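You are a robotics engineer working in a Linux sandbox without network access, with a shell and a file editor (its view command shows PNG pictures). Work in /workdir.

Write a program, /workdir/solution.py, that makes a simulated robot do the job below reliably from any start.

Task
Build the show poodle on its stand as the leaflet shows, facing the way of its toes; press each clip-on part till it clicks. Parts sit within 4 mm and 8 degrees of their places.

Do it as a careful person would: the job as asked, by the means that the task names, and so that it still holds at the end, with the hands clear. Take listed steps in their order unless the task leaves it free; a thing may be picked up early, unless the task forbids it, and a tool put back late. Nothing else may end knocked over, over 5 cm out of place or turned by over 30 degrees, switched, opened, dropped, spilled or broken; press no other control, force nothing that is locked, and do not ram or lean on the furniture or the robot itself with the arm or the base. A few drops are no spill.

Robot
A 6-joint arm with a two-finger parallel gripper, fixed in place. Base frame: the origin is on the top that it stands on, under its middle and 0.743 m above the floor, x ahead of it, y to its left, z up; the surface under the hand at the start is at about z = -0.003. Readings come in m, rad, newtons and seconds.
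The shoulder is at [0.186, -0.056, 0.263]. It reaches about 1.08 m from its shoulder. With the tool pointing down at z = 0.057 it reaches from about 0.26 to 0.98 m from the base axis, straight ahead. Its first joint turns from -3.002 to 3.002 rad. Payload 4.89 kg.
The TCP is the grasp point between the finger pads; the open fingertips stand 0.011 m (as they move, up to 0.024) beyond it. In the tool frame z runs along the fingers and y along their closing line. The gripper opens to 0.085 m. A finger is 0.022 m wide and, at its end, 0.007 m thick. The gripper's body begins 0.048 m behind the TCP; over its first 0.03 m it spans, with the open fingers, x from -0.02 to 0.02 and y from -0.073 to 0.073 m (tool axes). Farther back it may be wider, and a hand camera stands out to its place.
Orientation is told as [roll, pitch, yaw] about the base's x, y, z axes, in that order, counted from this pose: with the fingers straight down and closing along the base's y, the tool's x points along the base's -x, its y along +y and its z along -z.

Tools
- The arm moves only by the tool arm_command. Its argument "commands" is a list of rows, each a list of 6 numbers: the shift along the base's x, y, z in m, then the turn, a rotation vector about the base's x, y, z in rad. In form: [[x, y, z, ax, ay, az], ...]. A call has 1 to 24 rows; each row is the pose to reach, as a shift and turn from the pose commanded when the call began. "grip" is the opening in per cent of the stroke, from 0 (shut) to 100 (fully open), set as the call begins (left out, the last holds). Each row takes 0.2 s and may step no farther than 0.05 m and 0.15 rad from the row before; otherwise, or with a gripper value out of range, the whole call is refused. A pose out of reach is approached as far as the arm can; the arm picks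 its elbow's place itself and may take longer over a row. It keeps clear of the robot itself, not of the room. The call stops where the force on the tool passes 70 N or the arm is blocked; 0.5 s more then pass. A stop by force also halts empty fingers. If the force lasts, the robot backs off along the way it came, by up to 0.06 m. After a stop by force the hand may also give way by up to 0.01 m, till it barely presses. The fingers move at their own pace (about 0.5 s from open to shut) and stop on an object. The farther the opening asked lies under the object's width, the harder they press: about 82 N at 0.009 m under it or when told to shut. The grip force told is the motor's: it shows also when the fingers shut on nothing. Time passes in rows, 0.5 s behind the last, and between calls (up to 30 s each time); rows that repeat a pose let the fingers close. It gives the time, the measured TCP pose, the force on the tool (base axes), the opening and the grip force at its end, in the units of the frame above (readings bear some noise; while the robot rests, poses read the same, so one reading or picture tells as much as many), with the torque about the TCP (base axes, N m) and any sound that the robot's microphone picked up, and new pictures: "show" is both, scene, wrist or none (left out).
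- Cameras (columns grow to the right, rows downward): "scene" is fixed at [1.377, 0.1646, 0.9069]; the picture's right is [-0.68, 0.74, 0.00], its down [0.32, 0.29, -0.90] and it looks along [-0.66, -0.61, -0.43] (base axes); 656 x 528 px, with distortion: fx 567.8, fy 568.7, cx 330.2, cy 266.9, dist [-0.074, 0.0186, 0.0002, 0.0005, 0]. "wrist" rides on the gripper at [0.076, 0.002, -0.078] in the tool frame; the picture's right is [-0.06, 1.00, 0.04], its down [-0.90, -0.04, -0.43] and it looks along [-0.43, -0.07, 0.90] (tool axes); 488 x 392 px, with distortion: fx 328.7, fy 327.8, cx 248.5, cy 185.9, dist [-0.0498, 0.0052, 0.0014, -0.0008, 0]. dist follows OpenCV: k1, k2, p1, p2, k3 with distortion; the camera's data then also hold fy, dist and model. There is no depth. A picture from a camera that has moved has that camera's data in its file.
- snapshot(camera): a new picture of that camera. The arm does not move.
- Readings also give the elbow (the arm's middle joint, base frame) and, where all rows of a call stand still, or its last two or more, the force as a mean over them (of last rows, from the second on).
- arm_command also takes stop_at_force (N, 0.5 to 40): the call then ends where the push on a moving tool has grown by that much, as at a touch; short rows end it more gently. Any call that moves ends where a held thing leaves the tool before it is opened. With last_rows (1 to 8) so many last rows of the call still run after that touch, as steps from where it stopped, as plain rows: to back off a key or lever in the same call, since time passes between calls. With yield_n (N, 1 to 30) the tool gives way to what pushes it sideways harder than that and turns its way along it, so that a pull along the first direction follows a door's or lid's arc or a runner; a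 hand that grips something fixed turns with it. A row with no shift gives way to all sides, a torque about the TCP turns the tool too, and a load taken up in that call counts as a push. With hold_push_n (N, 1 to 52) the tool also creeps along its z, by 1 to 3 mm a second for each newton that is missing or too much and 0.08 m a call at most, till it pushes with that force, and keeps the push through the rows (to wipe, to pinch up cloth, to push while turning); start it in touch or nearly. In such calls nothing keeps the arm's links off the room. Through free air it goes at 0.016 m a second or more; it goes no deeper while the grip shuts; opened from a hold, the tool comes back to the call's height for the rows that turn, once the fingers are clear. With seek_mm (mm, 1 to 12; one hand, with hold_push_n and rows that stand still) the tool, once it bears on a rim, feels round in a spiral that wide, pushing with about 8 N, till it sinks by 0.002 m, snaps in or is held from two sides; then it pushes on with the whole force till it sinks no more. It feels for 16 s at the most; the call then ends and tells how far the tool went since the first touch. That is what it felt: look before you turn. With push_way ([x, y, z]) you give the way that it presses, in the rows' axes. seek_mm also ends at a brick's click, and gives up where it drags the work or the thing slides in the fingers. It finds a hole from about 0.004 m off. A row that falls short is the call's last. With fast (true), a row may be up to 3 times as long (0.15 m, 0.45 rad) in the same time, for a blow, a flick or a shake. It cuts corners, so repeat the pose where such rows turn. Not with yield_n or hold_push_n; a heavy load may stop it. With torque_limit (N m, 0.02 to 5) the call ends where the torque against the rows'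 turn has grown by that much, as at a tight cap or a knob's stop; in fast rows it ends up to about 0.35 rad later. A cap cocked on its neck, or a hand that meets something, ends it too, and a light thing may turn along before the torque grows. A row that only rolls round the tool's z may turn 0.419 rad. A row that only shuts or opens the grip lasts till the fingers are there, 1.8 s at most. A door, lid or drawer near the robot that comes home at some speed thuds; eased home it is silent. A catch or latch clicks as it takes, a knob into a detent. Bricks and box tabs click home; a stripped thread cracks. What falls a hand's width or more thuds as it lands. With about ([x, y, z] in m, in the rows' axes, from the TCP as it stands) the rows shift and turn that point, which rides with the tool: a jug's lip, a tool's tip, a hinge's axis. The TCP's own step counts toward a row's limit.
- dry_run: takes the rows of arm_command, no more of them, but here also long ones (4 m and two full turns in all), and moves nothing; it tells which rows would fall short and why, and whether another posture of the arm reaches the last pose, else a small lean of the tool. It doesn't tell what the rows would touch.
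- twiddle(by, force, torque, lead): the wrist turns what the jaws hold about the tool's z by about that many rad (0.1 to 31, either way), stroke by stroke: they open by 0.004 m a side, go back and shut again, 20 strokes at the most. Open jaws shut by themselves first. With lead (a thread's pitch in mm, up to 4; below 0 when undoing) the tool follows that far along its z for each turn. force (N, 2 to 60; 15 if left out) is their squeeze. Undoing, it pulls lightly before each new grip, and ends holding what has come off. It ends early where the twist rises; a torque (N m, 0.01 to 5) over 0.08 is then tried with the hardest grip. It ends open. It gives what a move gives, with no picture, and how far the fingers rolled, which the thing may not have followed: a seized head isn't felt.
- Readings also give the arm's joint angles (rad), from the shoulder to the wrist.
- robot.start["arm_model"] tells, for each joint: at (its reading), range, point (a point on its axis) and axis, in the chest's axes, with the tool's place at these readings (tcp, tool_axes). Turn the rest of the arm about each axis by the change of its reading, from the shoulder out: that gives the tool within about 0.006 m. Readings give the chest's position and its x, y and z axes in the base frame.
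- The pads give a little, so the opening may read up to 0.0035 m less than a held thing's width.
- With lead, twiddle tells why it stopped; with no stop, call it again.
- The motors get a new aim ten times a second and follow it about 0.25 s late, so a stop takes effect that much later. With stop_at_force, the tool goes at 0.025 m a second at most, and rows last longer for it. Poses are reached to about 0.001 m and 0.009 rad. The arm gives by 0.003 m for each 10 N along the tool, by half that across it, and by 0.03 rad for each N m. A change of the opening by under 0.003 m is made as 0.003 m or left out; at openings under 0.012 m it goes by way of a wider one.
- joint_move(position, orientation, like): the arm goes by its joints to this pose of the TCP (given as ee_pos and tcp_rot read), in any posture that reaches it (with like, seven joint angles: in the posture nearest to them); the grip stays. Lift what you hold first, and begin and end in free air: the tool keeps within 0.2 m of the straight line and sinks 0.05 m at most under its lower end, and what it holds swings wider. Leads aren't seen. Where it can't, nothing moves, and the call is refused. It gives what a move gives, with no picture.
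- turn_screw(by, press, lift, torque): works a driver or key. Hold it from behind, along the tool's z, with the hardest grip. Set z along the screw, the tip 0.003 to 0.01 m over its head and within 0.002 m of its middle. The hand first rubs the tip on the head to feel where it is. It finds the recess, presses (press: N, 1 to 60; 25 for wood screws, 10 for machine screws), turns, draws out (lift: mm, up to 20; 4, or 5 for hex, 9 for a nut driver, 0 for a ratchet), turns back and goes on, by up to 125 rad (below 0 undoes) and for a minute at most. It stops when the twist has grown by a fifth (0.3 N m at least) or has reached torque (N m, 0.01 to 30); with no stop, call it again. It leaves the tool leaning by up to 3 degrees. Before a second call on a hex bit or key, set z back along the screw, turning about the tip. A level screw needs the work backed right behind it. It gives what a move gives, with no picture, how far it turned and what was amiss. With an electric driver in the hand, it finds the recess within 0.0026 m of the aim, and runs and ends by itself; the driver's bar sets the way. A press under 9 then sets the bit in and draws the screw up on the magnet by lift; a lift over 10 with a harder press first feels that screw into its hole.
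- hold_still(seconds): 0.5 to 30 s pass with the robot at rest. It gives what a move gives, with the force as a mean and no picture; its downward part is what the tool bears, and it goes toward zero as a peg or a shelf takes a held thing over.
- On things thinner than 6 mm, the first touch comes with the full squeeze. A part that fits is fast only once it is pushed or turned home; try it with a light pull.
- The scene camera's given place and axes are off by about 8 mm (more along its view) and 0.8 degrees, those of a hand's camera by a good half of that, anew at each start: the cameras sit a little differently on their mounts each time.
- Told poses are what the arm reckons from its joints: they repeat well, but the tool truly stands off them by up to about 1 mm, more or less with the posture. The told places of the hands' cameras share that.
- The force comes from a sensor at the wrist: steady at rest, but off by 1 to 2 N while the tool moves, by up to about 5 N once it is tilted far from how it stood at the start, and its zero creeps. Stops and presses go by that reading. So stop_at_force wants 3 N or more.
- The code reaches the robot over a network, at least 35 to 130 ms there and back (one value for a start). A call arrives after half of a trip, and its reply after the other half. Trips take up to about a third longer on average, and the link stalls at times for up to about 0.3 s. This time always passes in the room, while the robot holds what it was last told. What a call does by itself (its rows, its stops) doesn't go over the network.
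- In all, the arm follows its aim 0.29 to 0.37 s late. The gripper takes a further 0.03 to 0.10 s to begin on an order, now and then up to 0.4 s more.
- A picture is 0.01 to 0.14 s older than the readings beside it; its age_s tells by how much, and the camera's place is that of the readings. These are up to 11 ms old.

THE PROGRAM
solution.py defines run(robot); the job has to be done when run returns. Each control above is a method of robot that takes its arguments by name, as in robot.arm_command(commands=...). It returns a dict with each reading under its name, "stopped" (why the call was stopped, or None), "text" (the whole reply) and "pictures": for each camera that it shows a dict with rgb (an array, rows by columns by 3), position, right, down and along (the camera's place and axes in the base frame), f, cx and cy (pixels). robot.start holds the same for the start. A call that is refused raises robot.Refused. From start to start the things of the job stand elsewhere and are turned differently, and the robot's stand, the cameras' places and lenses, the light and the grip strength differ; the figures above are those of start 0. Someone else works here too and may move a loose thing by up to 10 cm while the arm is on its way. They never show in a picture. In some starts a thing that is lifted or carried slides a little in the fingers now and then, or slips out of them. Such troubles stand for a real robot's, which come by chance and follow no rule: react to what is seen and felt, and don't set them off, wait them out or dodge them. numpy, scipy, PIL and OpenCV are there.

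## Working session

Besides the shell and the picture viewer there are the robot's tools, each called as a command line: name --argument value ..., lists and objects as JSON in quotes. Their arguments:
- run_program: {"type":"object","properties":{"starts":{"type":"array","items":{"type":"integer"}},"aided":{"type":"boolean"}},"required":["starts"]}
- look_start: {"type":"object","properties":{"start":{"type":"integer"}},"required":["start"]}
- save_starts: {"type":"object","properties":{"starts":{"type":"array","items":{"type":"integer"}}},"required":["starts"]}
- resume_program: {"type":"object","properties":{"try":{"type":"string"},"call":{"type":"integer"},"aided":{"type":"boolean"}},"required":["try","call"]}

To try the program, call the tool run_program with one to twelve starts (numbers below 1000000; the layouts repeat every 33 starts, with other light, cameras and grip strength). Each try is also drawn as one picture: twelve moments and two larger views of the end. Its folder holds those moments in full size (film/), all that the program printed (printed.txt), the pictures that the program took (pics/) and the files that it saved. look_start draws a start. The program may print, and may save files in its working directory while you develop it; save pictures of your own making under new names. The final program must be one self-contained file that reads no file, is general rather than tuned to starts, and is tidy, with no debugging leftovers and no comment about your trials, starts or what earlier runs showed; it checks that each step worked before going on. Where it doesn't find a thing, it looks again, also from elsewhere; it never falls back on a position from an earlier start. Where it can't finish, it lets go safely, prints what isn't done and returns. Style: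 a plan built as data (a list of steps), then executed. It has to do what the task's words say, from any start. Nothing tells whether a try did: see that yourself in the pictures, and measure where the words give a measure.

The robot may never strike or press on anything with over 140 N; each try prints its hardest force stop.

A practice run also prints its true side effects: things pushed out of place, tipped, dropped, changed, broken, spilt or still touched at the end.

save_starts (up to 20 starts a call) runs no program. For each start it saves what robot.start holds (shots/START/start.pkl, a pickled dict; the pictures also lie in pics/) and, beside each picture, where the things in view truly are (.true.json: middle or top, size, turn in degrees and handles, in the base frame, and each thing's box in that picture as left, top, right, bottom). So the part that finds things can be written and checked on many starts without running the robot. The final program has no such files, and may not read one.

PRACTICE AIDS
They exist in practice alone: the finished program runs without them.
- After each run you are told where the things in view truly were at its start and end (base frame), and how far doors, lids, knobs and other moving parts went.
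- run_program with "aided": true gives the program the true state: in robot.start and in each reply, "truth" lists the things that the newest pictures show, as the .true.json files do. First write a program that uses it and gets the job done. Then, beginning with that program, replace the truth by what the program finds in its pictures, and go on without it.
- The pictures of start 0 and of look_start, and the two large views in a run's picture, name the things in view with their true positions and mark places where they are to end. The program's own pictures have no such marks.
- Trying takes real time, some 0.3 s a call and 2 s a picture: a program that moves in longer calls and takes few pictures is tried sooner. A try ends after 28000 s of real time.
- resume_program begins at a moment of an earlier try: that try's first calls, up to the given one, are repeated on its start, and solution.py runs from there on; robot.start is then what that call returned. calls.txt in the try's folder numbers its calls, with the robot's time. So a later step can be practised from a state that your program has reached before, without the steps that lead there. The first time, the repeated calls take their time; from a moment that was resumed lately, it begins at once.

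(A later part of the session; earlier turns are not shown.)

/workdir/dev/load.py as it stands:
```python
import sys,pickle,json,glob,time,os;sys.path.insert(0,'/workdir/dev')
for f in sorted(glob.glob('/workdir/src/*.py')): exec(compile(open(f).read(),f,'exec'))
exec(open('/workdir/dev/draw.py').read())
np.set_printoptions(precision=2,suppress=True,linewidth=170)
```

```bash
cd /workdir && sed -n '/^STEP 8/,/^STEP 9/p' runs/031_start25/trace.txt | grep -v "^  #.* t[0-9]" | cut -c1-200
```

```text
STEP 8 body call 593 t 939 cpu 173
  #597 pic look
  #600 pic look
 measure body [ 640.8 -820.9   61.3] moved [-0.1 -0.1 -0.2] tilt 4 err [-0.2  0.1  0.3] truetilt 4 like 0.80 views 2
  #604 pic pick
 grasp w54.5 o70.6 m5.4 tilt27 slant31 0
  gap 54.0/64 True
  #612 pic check_load
 load d [-0.1  0.8 -0.2] base d [ 0.   0.3 -0.3] rot [ 0.4  0.2 -0.2] slant 31.0 agree 0.68 err [0.6 0.9 0.8] truetilt 4
 fit
  #616 pic check_load
 load d [ 4.9 -0.6 15.8] base d [ 4.9  0.1 15.8] rot [-0.4  0.   0.5] slant 31.0 agree 0.70 err [-0.7 -0.5  0.8] truetilt 0
 TROUBLE it slid in the fingers
 set_down
  #621 pic set_down
 load d [-0.   0.1  0.3] base d [0.3 0.  0.1] rot [0.1 0.3 0. ] slant 31.4 agree 0.70 err [0.1 0.5 0.5] truetilt 85
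 let_go
  #629 pic look
  #633 pic look
 measure body [ 617.8 -542.6   61.8] moved [ -28.2 -127.3  -24.5] tilt 4 err [-0.2 -0.6  0.8] truetilt 4 like 0.88 views 2
  #637 pic pick
 grasp w53.7 o69.7 m7.2 tilt8 slant12 0
  gap 54.0/64 True
  #644 pic check_load
 load d [ 0.2  0.3 -0.7] base d [ 0.2  0.  -0.7] rot [ 0.1 -0.   0.3] slant 12.3 agree 0.68 err [ 0.  -0.9  1.3] truetilt 4
 fit
  #647 pic check_load
 load d [ 0.4 -0.   0.3] base d [0.6 0.2 0.4] rot [-0.2  0.2  0.1] slant 12.1 agree 0.68 err [ 0.4 -0.   1.3] truetilt 0
 model d [0. 0. 0.] yaw 0.00 agree 0.00 False err [0.1 0.5 2.5] truetilt 0
  #651 pic look
  #655 pic look
  #658 pic look
  #662 pic look
 TROUBLE the stand has moved
 set_down
  #666 pic set_down
 load d [-0.  -0.3 -1.3] base d [-0.1 -0.7 -1.4] rot [ 0.3 -0.1  0.2] slant 12.2 agree 0.62 err [1.6 1.7 0.5] truetilt 85
 let_go
  #674 pic look
  #678 pic look
  #681 pic look
 measure body [ 572.7 -521.5   64.1] moved [ -73.4 -105.8  -23. ] tilt 6 err [-0.3 -0.5  1.1] truetilt 6 like 0.82 views 3
  #685 pic pick
 grasp w51.8 o62.2 m-7.5 tilt34 slant40 1
  gap 52.0/66 True
  #690 pic check_load
 load d [-0.3  0.4  0.5] base d [-0.2  0.1  0.3] rot [0.3 0.2 0. ] slant 40.2 agree 0.65 err [-0.6 -0.3  0.1] truetilt 6
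 fit
 set_down
  #693 pic set_down
 load d [-0.1 -0.3  0.2] base d [ 0.  -0.2  0.1] rot [-0.   0.1  0. ] slant 40.3 agree 0.58 err [0.2 0.1 0.3] truetilt 85
 let_go
  #701 pic look
  #705 pic look
 measure body [ 596.5 -550.2   61.7] moved [ -50.3 -134.7  -24.5] tilt 4 err [-0.5 -1.2  0.7] truetilt 4 like 0.90 views 2
  #709 pic pick
 grasp w53.7 o69.7 m7.2 tilt8 slant12 0
  gap 54.0/67 True
  #717 pic check_load
 load d [ 0.4  0.6 -1.4] base d [ 0.3  0.4 -1.4] rot [ 0.2 -0.1 -0.1] slant 12.7 agree 0.74 err [ 0.8 -0.6  1.3] truetilt 4
 fit
  #720 pic check_load
 load d [ 0.3 -0.   0.7] base d [0.6 0.2 0.8] rot [-0.2  0.3  0.1] slant 12.4 agree 0.70 err [ 0.6 -0.7  1. ] truetilt 0
 model d [0. 0. 0.] yaw 0.00 agree 0.00 False err [0.4 0.8 2.5] truetilt 0
  #724 pic look
  #728 pic look
  #731 pic look
  #735 pic look
 TROUBLE the stand has moved
 set_down
  #739 pic set_down
 load d [ 0.2 -0.3 -1. ] base d [-0.  -0.7 -1. ] rot [ 0.3 -0.2 -0.1] slant 12.6 agree 0.64 err [1.5 0.6 0.7] truetilt 85
 let_go
  #747 pic look
  #751 pic look
  #754 pic look
 measure body [ 577.1 -531.1   63.9] moved [ -69.5 -116.2  -22.6] tilt 6 err [ 0.1 -0.1  0.9] truetilt 6 like 0.81 views 3
  #758 pic pick
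 grasp w52.3 o69.0 m0.6 tilt31 slant29 0
  gap 52.0/68 True
  #763 pic check_load
 load d [-0.7  1.9  1.9] base d [-0.8  0.2  0.9] rot [ 1.9 -0.4  0.6] slant 30.7 agree 0.73 err [-0.6  0.5  0.3] truetilt 6
 fit
  #767 pic check_load
 load d [-0.1  0.2  0. ] base d [-0.3 -0.  -0.1] rot [ 0.2 -0.2 -0. ] slant 30.9 agree 0.60 err [-0.1 -0.2  0.8] truetilt 1
 model d [-0.3 -0.1  0. ] yaw -0.09 agree 0.88 True err [0.1 0.6 2.5] truetilt 0
 home [ 516.3 -429.2  180.1]
  #771 pic check_load
 load d [ 0.1  0.1 -0.2] base d [ 0.   0.1 -0.2] rot [ 0.1 -0.  -0. ] slant 30.9 agree 0.59 err [-0.6  0.1  0.6] truetilt 1
 model d [ 0.2 -0.   0. ] yaw -0.01 agree 0.90 True err [0.2 0.6 2.5] truetilt 0
 home [ 516.5 -429.2  179.9]
 thread
 let_go
  #787 pic look
  #790 pic look
 model d [-0.3 -0.1 -0. ] yaw 0.12 agree 0.88 True err [-0.1  0.4  2.5] truetilt 0
 seated body d [ 0.5 -0.1 -0.3] rot [ 0.3 -0.2 -0. ] err [-0.  -0.2  0.3] truetilt 0 
STEP 9 neck call 790 t 1268 cpu 218
```

```bash
cd /workdir && python3 dev/show.py 031_start30 /tmp/a.png 559 563 && python3 dev/show.py 031_start25 /tmp/b.png 647 767 && python3 -c "
import cv2,numpy as np
cv2.imwrite('/tmp/c.png',np.vstack([cv2.imread('/tmp/a.png'),cv2.imread('/tmp/b.png')]))"
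```

```text
(no output)
```

View /tmp/c.png

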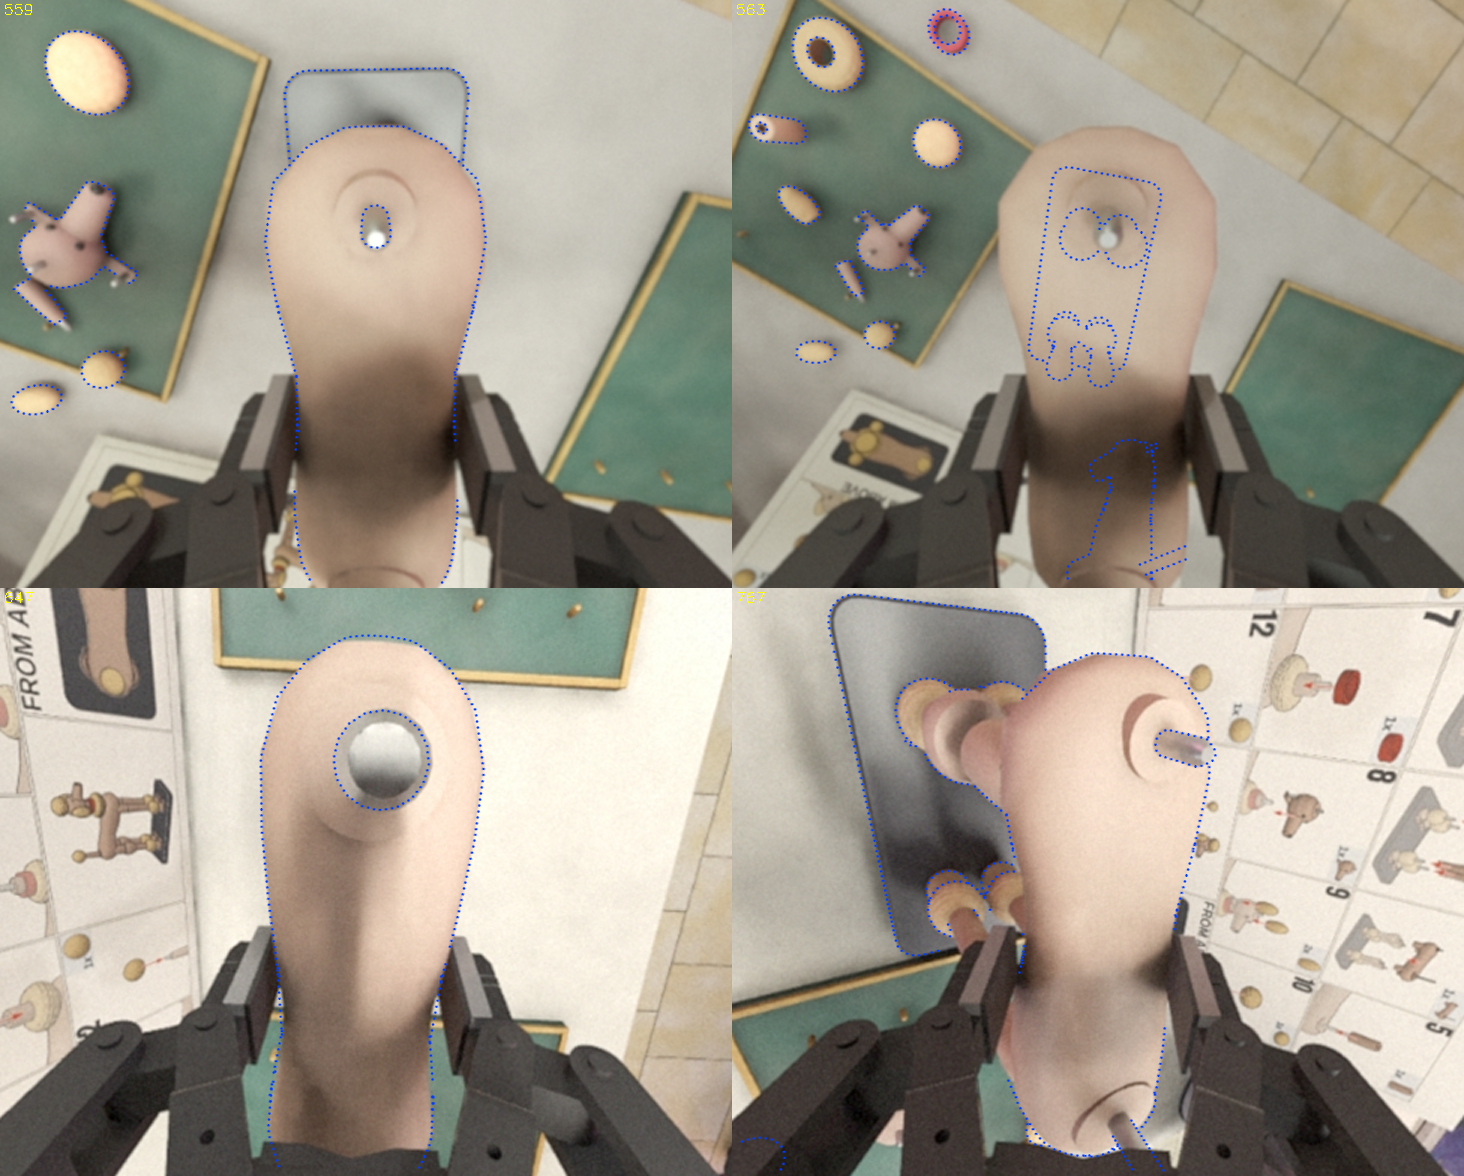

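```bash
cd /workdir && sed -n '/^STEP 4/,/^STEP 5/p' runs/031_start20/trace.txt | sed -n '/thread/,$p' | cut -c1-200; echo; sed -n '/^STEP 4/,/^STEP 5/p' runs/031_start27/trace.txt | sed -n '/thread/,$p' | cut -c1-200
```

```text
 thread
  #295 t464 8 [-0.1  0.1 -9.3] {'stop_at_force': 6} -> [ 226.4 -581.3  143.5] F [0.5, 0.2, -0.2] gap 33.6/24 
  #296 t466 6 [  0.    0.  -14.6] {'stop_at_force': 12} -> [ 226.3 -581.8  128.6] F [0.5, 0.2, 0.3] gap 33.6/25 
  #297 t468 2 [ 0.   0.  -2.7]  -> [ 226.3 -581.9  127.3] F [0.1, 0.7, 4.5] gap 33.6/24 
  #298 t469 2 [-0.   0.1 -2.7]  -> [ 226.1 -582.1  127.2] F [-0.2, 2.3, 9.9] gap 33.6/24 
  #299 t470 2 [-0.1  0.3 -2.7]  -> [ 226.1 -581.9  127.2] F [-0.4, 1.0, 13.7] gap 33.6/25 
  #300 t471 2 [-0.1  0.1 -2.7]  -> [ 226.  -582.   127.1] F [-0.6, 2.3, 20.8] gap 33.6/25 
  #301 t472 2 [-0.2  0.3 -2.7]  -> [ 226.  -582.2  126.9] F [-0.7, 4.0, 27.4] gap 33.6/25 
  #302 t473 2 [-0.2  0.6 -2.7]  -> [ 225.9 -582.3  126.5] F [0.7, 3.0, 31.4] gap 33.6/25 
  #303 t474 2 [ 0.   0.4 -2.7]  -> [ 226.1 -582.4  124.2] F [-0.8, 2.0, 33.5] gap 33.2/24 
  #304 t475 2 [-0.2  0.3 -2.7]  -> [ 225.6 -582.5  122. ] F [0.8, 0.5, 33.1] gap 33.2/24 
  #305 t476 2 [ 0.1  0.  -2.7]  -> [ 225.6 -582.2  118.9] F [0.6, 0.1, 32.8] gap 33.2/24 
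  #306 t477 3 [ 0.  -0.  12.5]  -> [ 225.6 -581.6  119. ] F [1.2, -4.6, 4.0] gap 33.2/24 
  #307 t478 2 [ 0.1 -0.7  1.6]  -> [ 225.8 -581.7  119. ] F [0.5, -3.7, 2.0] gap 33.2/23 
  #308 t480 2 [ 0.  -0.6  0.8]  -> [ 225.9 -581.7  119.1] F [0.8, -4.2, -0.3] gap 33.2/24 
  #309 t481 2 [ 0.1 -0.7 -0.1]  -> [ 225.9 -582.   119.2] F [0.5, -1.3, 0.4] gap 33.2/24 
 let_go
  #310 t482 3 [0. 0. 0.] {'grip': 51.8} -> [ 225.4 -581.3  119.1] F [0.2, 0.3, 0.3] gap 44.4/0 
  #311 t484 6 [ 0.7  0.4 48. ]  -> [ 226.4 -580.7  167.1] F [0.5, 0.1, -0.5] gap 44.4/0 
  #313 t486 4 [10.4  9.1 -3.8]  -> [ 237.1 -572.3  162.6] F [-0.1, 0.2, 0.4] gap 44.4/0 
  #314 t487 3 [0. 0. 0.] {'grip': 100.0} -> [ 237.  -572.3  162.6] F [0.2, 0.1, 0.2] gap 84.8/0 
  #315 pic look
  #317 t492 19 [-40.    9.   -5.4]  -> [ 196.8 -563.1  157.5] F [1.2, -0.5, 0.9] gap 84.8/0 
  #318 pic look
 model d [-0.1  0.1  0. ] yaw 0.00 agree 0.96 True err [0.4 0.4 2.2] truetilt 0
 seated hind leg d [0.3 0.3 1.5] rot [ 0.   0.  -3.6] err [0.4 0.3 0.3] truetilt 0 
 press_on
  #320 t494 3 [0. 0. 0.] {'grip': 18.8} -> [ 196.8 -563.1  157.5] F [1.3, -0.4, 1.0] gap 15.5/0 
  #321 t496 8 [ 28.6 -18.6  45. ]  -> [ 225.5 -581.3  202.6] F [0.3, 0.6, -0.2] gap 15.5/0 
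  #322 t498 4 [ -0.1  -0.4 -20.1]  -> [ 224.7 -581.9  182.7] F [0.9, 0.3, 0.3] gap 15.5/0 
  #323 t499 2 [ 0.7  0.2 -0.2]  -> [ 226.2 -582.1  182.7] F [0.8, 0.3, 0.3] gap 15.5/0 
  #324 t500 2 [-0.8  0.4 -0.2]  -> [ 225.6 -581.2  181.9] F [0.8, 0.3, 0.0] gap 15.5/0 
  #325 t502 9 [ -0.2  -0.5 -29.4] {'stop_at_force': 6} -> [ 225.2 -581.8  152.9] F [0.4, 0.4, 0.1] gap 15.5/0 
  #326 t504 3 [0. 0. 0.] {'grip': 0.0} -> [ 225.2 -581.9  153. ] F [0.2, 0.0, 0.7] gap 7.1/28 
  #327 t505 2 [-0.  -0.1 -2.7]  -> [ 225.2 -582.1  152.9] F [0.4, 0.7, 4.8] gap 7.1/28 
  #328 t506 2 [ 0.   0.  -2.7]  -> [ 225.2 -583.1  152.7] F [0.2, 1.7, 11.5] gap 7.1/28 
  #329 t507 2 [-0.   0.2 -2.7]  -> [ 224.8 -583.1  152.6] F [0.8, 2.5, 18.4] gap 7.1/28 
  #330 t508 2 [ 0.1  0.3 -2.7]  -> [ 225.1 -583.1  152.6] F [0.0, 2.5, 22.8] gap 7.1/28 
  #331 t509 2 [-0.   0.3 -2.7]  -> [ 225.2 -583.5  152.3] F [0.8, 2.5, 29.0] gap 7.1/28 
  #332 t510 2 [ 0.1  0.3 -2.7]  -> [ 225.5 -583.1  149.5] F [-0.2, 1.7, 29.5] gap 7.1/28 
  #333 t512 2 [-0.1  0.2 -2.7]  -> [ 225.5 -583.1  148.9] F [0.7, 3.8, 34.3] gap 7.1/27 
  #334 t513 2 [ 0.1  0.5 -2.7]  -> [ 225.6 -582.7  148.8] F [0.4, 2.4, 40.6] gap 7.1/28 
  #335 t514 2 [ 0.   0.3 -2.7]  -> [ 225.6 -582.7  148.8] F [0.2, 2.9, 45.1] gap 7.1/28 
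  #336 t515 2 [-0.   0.3 -2.7]  -> [ 225.4 -582.4  147.8] F [-0.7, 5.4, 50.4] gap 7.1/28 {'heard': 'snap'}
  #337 t516 3 [-0.2  0.7 19.2]  -> [ 225.3 -582.1  147.8] F [1.0, -9.5, 5.3] gap 7.1/28 
  #338 t517 2 [ 0.1 -1.5  2.1]  -> [ 225.2 -582.1  147.8] F [1.4, -6.1, 1.5] gap 7.1/28 
  #339 t518 2 [ 0.2 -1.   0.6]  -> [ 225.2 -582.2  147.8] F [-0.1, -4.2, 0.5] gap 7.1/28 
  #340 t519 2 [-0.1 -0.7  0.3]  -> [ 225.2 -582.4  147.8] F [0.1, -0.4, 0.7] gap 7.1/28 
  #341 t521 3 [0. 0. 0.] {'grip': 18.8} -> [ 225.3 -582.3  147.9] F [0.5, 0.3, 0.8] gap 16.0/0 
  #342 t523 6 [ 0.  0. 40.]  -> [ 225.2 -581.8  188.4] F [0.8, 0.2, -0.5] gap 16.0/0 
  #344 t524 4 [-14.9   7.1 -15.9]  -> [ 210.2 -574.6  172.3] F [0.7, 0.1, 0.3] gap 16.0/0 
  #345 t526 3 [0. 0. 0.] {'grip': 100.0} -> [ 210.3 -574.6  172.3] F [0.7, 0.2, 0.2] gap 85.3/0 
  #346 pic look
  #348 t530 16 [-15.4 -45.6 -16.3]  -> [ 195.2 -620.5  155.9] F [1.1, -0.1, 0.7] gap 85.3/0 
  #349 pic look
 model d [-0.1  0.1  0. ] yaw 0.06 agree 0.89 True err [0.3 0.6 2.2] truetilt 0
 seated hind leg d [-0.2 -0.   0.4] rot [-0.1  0.1  2.6] err [-0.1  0.2  0.2] truetilt 0 
STEP 5 hind leg call 349 t 530 cpu 94

 thread
  #317 t505 7 [ 0.7  0.  -8.8] {'stop_at_force': 6} -> [627.9  71.3 138.5] F [-0.7, -0.5, 0.6] gap 33.6/21 
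  #318 t507 7 [  0.    0.  -15.3] {'stop_at_force': 12} -> [627.7  71.6 122.9] F [-0.3, -1.4, 0.3] gap 33.6/20 
  #319 t508 2 [-0.1 -0.1 -2.7]  -> [628.1  71.4 121.9] F [-0.1, -0.6, 4.0] gap 33.6/21 
  #320 t510 2 [-0.1 -0.  -2.7]  -> [628.4  71.6 121.7] F [-2.1, 0.1, 10.5] gap 33.6/19 
  #321 t511 2 [-0.4  0.1 -2.7]  -> [628.3  71.8 121.6] F [-1.4, 0.7, 17.2] gap 33.6/21 
  #322 t512 2 [-0.3  0.2 -2.7]  -> [628.6  72.  121.2] F [-3.9, 0.0, 21.6] gap 33.6/21 
  #323 t513 2 [-0.6  0.1 -2.7]  -> [628.2  72.1 118.8] F [-2.3, -0.6, 21.8] gap 33.6/20 
  #324 t514 2 [-0.4 -0.  -2.7]  -> [628.3  72.2 116. ] F [-2.4, -1.3, 21.2] gap 33.6/20 
  #325 t515 2 [-0.4 -0.1 -2.7]  -> [628.4  72.2 113.1] F [-1.7, -0.3, 21.9] gap 33.1/20 
  #326 t516 2 [-0.3  0.   8.1]  -> [627.3  71.9 113. ] F [5.1, 0.2, 1.6] gap 33.1/20 
  #327 t517 2 [0.7 0.1 0.3]  -> [627.5  72.  113. ] F [2.6, 0.3, 2.4] gap 33.1/20 
  #328 t518 2 [0.3 0.1 0.6]  -> [627.6  72.  113.2] F [3.0, 0.1, 0.4] gap 33.1/20 
  #329 t519 2 [ 0.4  0.1 -0.1]  -> [627.6  72.  113.2] F [2.7, 0.0, 0.5] gap 33.1/20 
 let_go
  #330 t521 3 [0. 0. 0.] {'grip': 52.4} -> [627.1  72.1 113. ] F [0.2, -0.7, 1.2] gap 44.7/0 
  #331 t523 6 [-0.1 -1.  48. ]  -> [627.   71.1 161. ] F [0.1, -0.8, 0.6] gap 44.7/0 
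  #333 t525 4 [  3.1 -10.2   3.3]  -> [630.2  60.7 164.5] F [-0.8, -0.2, 0.4] gap 44.7/0 
  #334 t526 3 [0. 0. 0.] {'grip': 100.0} -> [630.2  60.8 164.4] F [-0.8, -0.2, 0.4] gap 84.7/0 
  #335 pic look
  #337 t531 18 [-32.7  22.1  -5.6]  -> [597.5  83.7 159. ] F [0.5, -1.3, 0.6] gap 84.7/0 
  #338 pic look
 model d [0.2 0.2 0. ] yaw -0.06 agree 0.89 True err [ 0.1 -0.1  1.7] truetilt 0
 seated hind leg d [-0.4 -0.1  1.5] rot [-0.  -0.  -4.2] err [-0.3 -0.5 -0.4] truetilt 0 
 press_on
  #340 t533 3 [0. 0. 0.] {'grip': 18.8} -> [597.5  83.8 158.9] F [0.6, -1.1, 0.6] gap 15.7/0 
  #341 t536 8 [ 30.2 -11.3  38.4]  -> [627.5  71.8 197.2] F [-1.4, -1.1, 0.4] gap 15.7/0 
  #342 t537 3 [  0.2   0.7 -19.9]  -> [627.2  72.  177.6] F [-0.3, -0.5, 1.1] gap 15.7/0 
  #343 t538 2 [ 0.5  0.5 -0.3]  -> [628.2  73.3 176.6] F [-0.3, -0.1, 0.8] gap 15.7/0 
  #344 t539 2 [-0.5 -0.8  0.7]  -> [628.2  72.1 177.5] F [-0.2, -0.5, 0.7] gap 15.7/0 
  #345 t541 9 [ -0.5   0.4 -30.2] {'stop_at_force': 6} -> [627.8  73.1 146.9] F [-0.8, -0.6, 2.1] gap 15.7/0 
  #346 t543 3 [0. 0. 0.] {'grip': 0.0} -> [627.9  73.2 147.1] F [0.1, -0.8, 1.4] gap 7.2/23 
  #347 t544 2 [ 0.2  0.  -2.7]  -> [628.2  73.1 147. ] F [-0.5, -1.3, 5.3] gap 7.2/23 
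  #348 t545 2 [ 0.1 -0.  -2.7]  -> [628.4  72.7 146.8] F [-1.3, -0.5, 12.5] gap 7.2/23 
  #349 t546 2 [ 0.   0.1 -2.7]  -> [628.7  72.5 145.9] F [-1.2, -0.6, 17.6] gap 7.2/23 
  #350 t547 2 [ 0.   0.1 -2.7]  -> [628.8  72.4 144.1] F [-1.4, 0.4, 17.0] gap 7.2/23 
  #351 t548 2 [ 0.   0.2 -2.7]  -> [629.   72.9 143.6] F [-2.9, -1.2, 23.0] gap 7.2/23 
  #352 t549 2 [-0.2 -0.  -2.7]  -> [629.1  72.7 143.6] F [-4.5, -0.1, 28.6] gap 7.2/23 
  #353 t550 2 [-0.5  0.1 -2.7]  -> [628.9  72.6 143.4] F [-3.8, 0.3, 35.4] gap 7.2/23 
  #354 t552 2 [-0.4  0.2 -2.7]  -> [629.1  72.8 143.3] F [-5.3, 0.2, 42.7] gap 7.2/23 
  #355 t553 2 [-0.6  0.2 -2.7]  -> [628.8  73.1 143.2] F [-4.3, 0.5, 47.1] gap 7.2/23 
  #356 t554 2 [-0.4  0.2 -2.7]  -> [628.5  73.1 142.5] F [-5.3, -1.3, 51.5] gap 7.2/23 {'heard': 'snap'}
  #357 t555 3 [-0.6 -0.  19.4]  -> [627.8  73.  142.4] F [7.0, -2.7, 6.2] gap 7.2/22 
  #358 t556 2 [ 1.3 -0.2  2.2]  -> [627.8  73.  142.4] F [5.5, -2.8, 2.1] gap 7.2/23 
  #359 t557 2 [ 1.  -0.3  0.6]  -> [627.8  73.  142.4] F [3.3, -2.8, 1.1] gap 7.2/22 
  #360 t558 2 [ 0.7 -0.3  0.3]  -> [627.9  73.  142.4] F [0.8, -0.5, 1.2] gap 7.2/23 
  #361 t560 3 [0. 0. 0.] {'grip': 18.8} -> [627.9  73.  142.7] F [-0.3, 0.2, 0.8] gap 16.5/0 
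  #362 t562 6 [ 0.  0. 40.]  -> [627.9  72.7 182.9] F [-0.8, 0.2, 1.3] gap 16.5/0 
  #364 t563 4 [-12.3  -2.7  -9.2]  -> [615.5  70.4 173.9] F [-0.8, -0.5, 0.6] gap 15.9/0 
  #365 t565 3 [0. 0. 0.] {'grip': 100.0} -> [615.5  70.4 173.8] F [-0.6, -0.3, 1.2] gap 85.3/0 
  #366 pic look
  #368 t569 17 [  9.7  51.1 -15.7]  -> [625.2 121.3 158. ] F [0.2, -1.2, -1.5] gap 85.3/0 
  #369 pic look
 model d [-0.3  0.3  0. ] yaw 0.13 agree 0.88 True err [-0.2  0.1  1.7] truetilt 0
 seated hind leg d [-0.1 -0.1 -0.1] rot [-0.1  0.1  2.9] err [-0.3 -0.2  0.1] truetilt 0 
STEP 5 hind leg call 369 t 569 cpu 125
```

```bash
cd /workdir && sed -n '/^STEP 18/,$p' runs/031_start27/trace.txt | grep -v "pic look" | cut -c1-170 | head -90; grep -n "headyaw\|^STEP" runs/031_start27/trace.txt | awk '{print $1,$2,$(NF-1),$NF}' | tail -42 | tr '\n' ';'
```

```text
STEP 18 inspect call 1329
  #1331 t2120 10 [-13.6 -94.1  53.8]  -> [562.3 -19.3 337.6] F [0.7, 0.9, 1.1] gap 85.3/0 
  #1334 t2125 21 [117.3  44.4   7. ]  -> [680.3  25.  344.5] F [-0.2, 0.3, 0.5] gap 85.3/0 
  #1335 t2127 7 [30.7 21.1 -6.8]  -> [710.5  45.8 337.4] F [0.6, 0.1, 1.5] gap 85.3/0 
  #1338 t2132 21 [-131.9  113.4   -1.4]  -> [578.7 159.3 336. ] F [1.8, -0.2, -0.8] gap 85.3/0 
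  #1339 t2134 4 [ -6.9   3.8 -67.1]  -> [572.1 162.9 269.2] F [1.4, -0.4, 0.1] gap 85.3/0 
  #1342 t2137 11 [ 61.9 -69.   68.6]  -> [633.7  94.  337.7] F [0.7, 1.2, 0.4] gap 85.3/0 
 model d [-0.1  0.2  0. ] yaw -0.05 agree 0.92 True err [-0.5  0.1  1.7] truetilt 0 headyaw -60.0 [-60.0]
 straighten_head
  #1345 t2140 3 [0. 0. 0.] {'grip': 54.6} -> [633.8  94.1 337.8] F [0.4, 1.4, 0.8] gap 46.4/0 
  #1346 t2143 10 [  51.2 -177.9  -31.5]  -> [684.9 -84.1 306.5] F [0.7, 0.5, 1.5] gap 46.4/0 
  #1347 t2144 4 [  0.1   0.3 -20.2]  -> [684.9 -83.9 286.4] F [0.8, 0.2, 1.5] gap 46.4/0 
  #1348 t2145 2 [ 0.1  0.1 -0.1]  -> [684.9 -83.9 286.5] F [1.1, 0.6, 2.1] gap 46.4/0 
  #1349 t2148 9 [  0.1   0.1 -30.2] {'stop_at_force': 6} -> [685.2 -83.2 255.7] F [0.4, 0.9, 1.8] gap 46.4/0 
  #1350 t2149 3 [0. 0. 0.] {'grip': 24.6} -> [685.4 -83.2 255.8] F [1.9, 0.9, 1.5] gap 21.5/0 
  #1351 t2151 3 [0. 0. 0.] {'grip': 45.8} -> [685.4 -83.2 255.8] F [0.9, 0.6, 1.2] gap 39.7/0 
  #1352 t2153 7 [ 0.  0. 60.]  -> [685.  -83.1 316.2] F [0.8, 1.0, 0.7] gap 39.7/0 
  #1354 t2156 10 [-129.5   93.7   21.6]  -> [555.8  10.6 337.5] F [1.8, 0.6, 0.9] gap 39.7/0 
  #1355 t2158 3 [0. 0. 0.] {'grip': 100.0} -> [555.9  10.5 337.5] F [1.5, 0.6, 0.6] gap 85.3/0 
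  #1358 t2163 21 [142.   30.8   3.6]  -> [697.7  41.1 340.7] F [0.1, 0.8, 0.7] gap 85.3/0 
  #1359 t2164 3 [12.4  5.1 -3.4]  -> [710.1  46.6 337.7] F [-0.2, 0.8, 0.9] gap 85.3/0 
  #1362 t2168 13 [-76.2 129.9 -68.9]  -> [633.6 176.1 268.7] F [2.3, 0.5, -0.8] gap 85.3/0 
  #1365 t2171 15 [116.6 -45.7   0.1]  -> [750.7 130.5 268.5] F [0.3, 0.9, -1.9] gap 85.3/0 
 model d [ 0.2 -0.2  0. ] yaw -0.04 agree 0.90 True err [-0.3 -0.   1.7] truetilt 0 headyaw -60.2 [-60.0]
 straighten_head
  #1368 t2174 3 [0. 0. 0.] {'grip': 54.1} -> [750.7 130.7 268.5] F [0.5, 0.9, -2.0] gap 46.4/0 
  #1369 t2179 21 [ -65.8 -214.8   37.9]  -> [684.9 -84.2 306.4] F [0.5, 1.3, 1.5] gap 46.4/0 
  #1370 t2181 4 [ -0.    0.1 -20. ]  -> [685.  -84.4 286.8] F [0.2, 0.5, 1.0] gap 46.4/0 
  #1371 t2182 2 [-0.1  0.3 -0.4]  -> [685.  -84.5 286.8] F [0.5, 0.7, 1.4] gap 46.4/0 
  #1372 t2183 2 [-0.1  0.4 -0.4]  -> [685.2 -83.5 285.8] F [-0.1, 0.8, 0.8] gap 46.4/0 
  #1373 t2186 9 [ -0.3  -0.6 -29.4] {'stop_at_force': 6} -> [684.5 -84.  256.4] F [0.1, 0.9, 2.3] gap 46.4/0 
  #1374 t2187 3 [0. 0. 0.] {'grip': 24.6} -> [684.5 -83.9 256.5] F [0.8, 0.8, 3.1] gap 21.5/0 
  #1375 t2189 3 [0. 0. 0.] {'grip': 45.8} -> [684.6 -83.9 256.4] F [0.5, 0.2, 1.9] gap 39.7/0 
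  #1376 t2191 7 [ 0.  0. 60.]  -> [684.5 -83.8 316.8] F [0.8, 0.4, 0.2] gap 39.7/0 
  #1378 t2194 10 [-128.8   94.3   21. ]  -> [555.5  10.5 337.5] F [0.6, 0.1, 1.0] gap 39.7/0 
  #1379 t2196 3 [0. 0. 0.] {'grip': 100.0} -> [555.6  10.4 337.4] F [0.6, -0.1, 1.6] gap 85.3/0 
  #1382 t2201 21 [142.4  30.7   3.8]  -> [697.9  40.5 340.8] F [0.4, 1.2, 0.1] gap 85.3/0 
  #1383 t2202 3 [12.4  5.1 -3.4]  -> [710.4  46.1 337.8] F [0.0, 0.7, 0.4] gap 85.3/0 
  #1386 t2205 13 [-76.2 130.3 -69. ]  -> [634.  176.2 268.5] F [2.0, 0.4, -0.6] gap 85.3/0 
  #1389 t2209 15 [116.4 -45.9   0.3]  -> [750.  130.2 268.9] F [-0.2, 1.3, -1.9] gap 85.3/0 
 model d [ 0.3 -0.1  0. ] yaw 0.07 agree 0.90 True err [-0.1 -0.2  1.7] truetilt 0 headyaw -60.6 [-61.0]
   f stand [0. 0. 0.] tilt 0.0 err [-0.1 -0.2  1.7] truetilt 0
   f ankle cuff [-55.4  17.5  32.6] tilt 0.1 err [ 0.5 -0.4 -0.2] truetilt 0
   f ankle cuff [-54.7 -18.2  32.1] tilt 0.0 err [ 0.6 -0.6 -0.6] truetilt 0
   f ankle cuff [55.2 19.  32.7] tilt 0.1 err [ 0.3  0.1 -0. ] truetilt 0
   f ankle cuff [ 55.4 -17.7  31.9] tilt 0.0 err [ 0.1 -0.1 -0.8] truetilt 180
   f hind leg [-54.8  17.5  60.4] tilt 0.2 err [-0.2 -0.7  0. ] truetilt 0
   f hind leg [-54.8 -18.4  60.6] tilt 0.1 err [ 0.4 -0.5  0.3] truetilt 0
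   f foreleg [55.2 18.  60.4] tilt 0.2 err [ 0.4 -0.2  0. ] truetilt 0
   f foreleg [ 55.4 -18.3  60.6] tilt 0.3 err [-0.2 -0.3  0.3] truetilt 0
   f body [  0.1  -0.1 122.1] tilt 0.5 err [ 0.7 -0.1 -0.2] truetilt 0
   f neck [ 58.3   0.5 180.1] tilt 0.0 err [ 0.5 -1.4  0.1] truetilt 0
   f mane ring [ 57.5   0.6 179.6] tilt 0.8 err [ 0.2 -0.8  0.1] truetilt 0
   f collar [ 58.3   0.5 202.1] tilt 0.0 err [ 2.5 -1.4 -0.2] truetilt 0
   f head [ 58.    0.  221.9] tilt 0.3 err [ 0.6 -1.   0.7] truetilt 0
   f ear [ 56.3  35.9 224.6] tilt 0.4 err [ 0.6  0.1 -0.5] truetilt 0
   f ear [ 59.8 -35.9 224.7] tilt 0.2 err [ 0.1 -0.7 -0.4] truetilt 0
   f topknot [ 57.9   0.2 262. ] tilt 1.2 
   f tail [-68.    0.2 178.9] tilt 0.1 
   f pompom [-68.3   0.4 216. ] tilt 0.1 
  #1391 t2214 5 [-63.7 -18.3 171.1]  -> [686.8 112.2 440.6] F [1.0, 0.4, -2.0] gap 85.3/0 
END call 1391 t 2214 cpu 401
57:STEP 0 cpu 72;108:STEP 1 cpu 78;153:STEP 2 cpu 84;203:STEP 3 cpu 89;286:STEP 4 cpu 101;433:STEP 5 cpu 125;546:STEP 6 cpu 137;662:STEP 7 cpu 157;743:STEP 8 cpu 168;798:STEP 9 cpu 175;869:STEP 10 cpu 185;925:STEP 11 cpu 193;976:STEP 12 cpu 198;1051:STEP 13 cpu 206;1077: model -61.0 [-61.0];1083: model -61.2 [-61.0];1104: model -61.0 [-61.0];1106:STEP 14 cpu 218;1188: model -60.7 [-61.0];1193: model -60.8 [-61.0];1212: model -61.1 [-60.0];1214:STEP 15 cpu 247;1240: model -60.5 [-60.0];1247: model -60.2 [-60.0];1270: model -60.4 [-60.0];1272:STEP 16 cpu 262;1477: model -60.6 [-60.0];1484: model -60.7 [-60.0];1505: model -59.4 [-60.0];1507:STEP 17 cpu 382;1538: model -60.2 [-60.0];1545: model -60.1 [-60.0];1565: model -59.9 [-60.0];1567:STEP 18 call 1329;1578: model -60.0 [-60.0];1598: model -60.2 [-60.0];1619: model -60.6 [-61.0];
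```

```bash
cd /workdir && sed -n '/^STEP 9/,/^STEP 10/p' runs/031_start27/trace.txt | grep -v "^  #.* t[0-9]" | cut -c1-170 | head -20; grep "^   s\|SURVEY" runs/031_start7/trace.txt | cut -c1-150;  sed -n '/^STEP 17/,/^STEP 18/p' runs/031_start7/trace.txt | grep -v "^  #" | cut -c1-170 | head -8
```

```text
STEP 9 neck call 675 t 1033 cpu 175
  #678 pic look
  #681 pic look
  #685 pic look
 measure neck [410.5 171.1  20.1] moved [0. 0. 0.] tilt 1 err [-67.5  14.1  -0.9] truetilt 0 GONE
 SEARCH neck [410.5 171.1  20.1] 1
  #688 pic look
  #692 pic look
  #695 pic look
  #698 pic look
  #702 pic look
 measure neck [478.1 156.6  20.6] moved [-0.3  0.2  0.4] tilt 0 err [ 0.1 -0.4 -0.4] truetilt 0 like 0.94 views 2
  #706 pic pick
 grasp w22.9 o38.9 m8.0 tilt0 slant0 0
  gap 22.0/21 True
  #714 pic check_load
 load d [-0.1  0.   0.9] base d [0.6 0.1 0.8] rot [-0.2  1.8  0. ] slant 2.0 agree 0.89 err [ 0.1 -0.  -1.8] truetilt 0
 fit
  #717 pic check_load
 load d [-1.1 -0.   0.4] base d [-1.   0.   0.4] rot [-0.1  0.2 -0. ] slant 2.2 agree 0.96 err [-0.5  1.3 -1.9] truetilt 1
SURVEY scale 1.0320 bench -6.0 corr [ 0.3  0.9 -2.5] [0.07, -0.5, 0.22] 17 parts 24 pegs
   s stand [ 499.3 -441.9   37.9] tilt 0 err [-0.7  0.1  1.9] truetilt 0
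   s ear [ 229.4 -193.3    6.2] tilt 82 err [-0.6 -0.3  0.2] truetilt 85
   s mane ring [ 556.1 -128.7   13.6] tilt 0 err [-0.9 -0.7 -0.4] truetilt 0
   s collar [ 601.7 -238.5    8.2] tilt 0 err [-0.3 -0.5  0.2] truetilt 0
   s ankle cuff [ 510.7 -842.6   17. ] tilt 0 err [-1.3  0.4 -0. ] truetilt 0
   s tail [ 437.9 -180.7    9.1] tilt 91 
   s ankle cuff [ 525.8 -719.4   17. ] tilt 1 err [ -0.2 -65.4  -0. ] truetilt 0
   s ankle cuff [ 524.7 -654.4   16.9] tilt 0 err [-1.3 -0.4 -0.1] truetilt 0
   s head [ 500.1 -290.4   29.5] tilt 1 err [-1.9 -0.4  0.5] truetilt 0
   s foreleg [ 455.3 -699.4   13.1] tilt 87 err [-0.7  0.6  0.1] truetilt 88
   s hind leg [ 353.5 -786.5    8.5] tilt 81 err [-0.5  0.5 -0.5] truetilt 81
   s neck [ 636.3 -130.2   15.6] tilt 0 err [-0.7 -0.2 -0.4] truetilt 0
   s ear [ 377.7 -284.9   22.5] tilt 2 err [-0.3  0.1  0.5] truetilt 0
   s topknot [ 441.  -108.8   17.1] tilt 2 err [-1.  -0.8  0.1] truetilt 0
   s hind leg [ 302.2 -873.9    8.8] tilt 82 err [-0.8  0.1 -0.2] truetilt 81
   s foreleg [ 429.2 -735.7   13.2] tilt 87 err [-0.8  0.3  0.2] truetilt 88
   s ankle cuff [ 357.3 -206.4   17.1] tilt 1 err [-0.7 -0.4  0.1] truetilt 0
   s body [ 632.4 -700.    61.9] tilt 0 err [-1.6  0.  -0.1] truetilt 0
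STEP 17 pompom call 1046 t 1673 cpu 275
 SEARCH pompom [ 512.8 -478.3   -6. ] 15
 measure pompom [ 608.6 -852.9   15.8] moved [ 0.4 -0.1  0.3] tilt 0  like 0.89 views 4
 grasp w29.9 o45.9 m5.1 tilt31 slant31 0
  gap 25.6/39 True
 load d [-0.1  0.1  0.2] base d [-0.1  0.1  0.2] rot [ 0. -0. -0.] slant 31.1 agree 0.96 
 fit
 load d [-0.2 -0.  -0.5] base d [-0.2 -0.  -0.5] rot [-0. -0.  0.] slant 31.1 agree 0.94 
```

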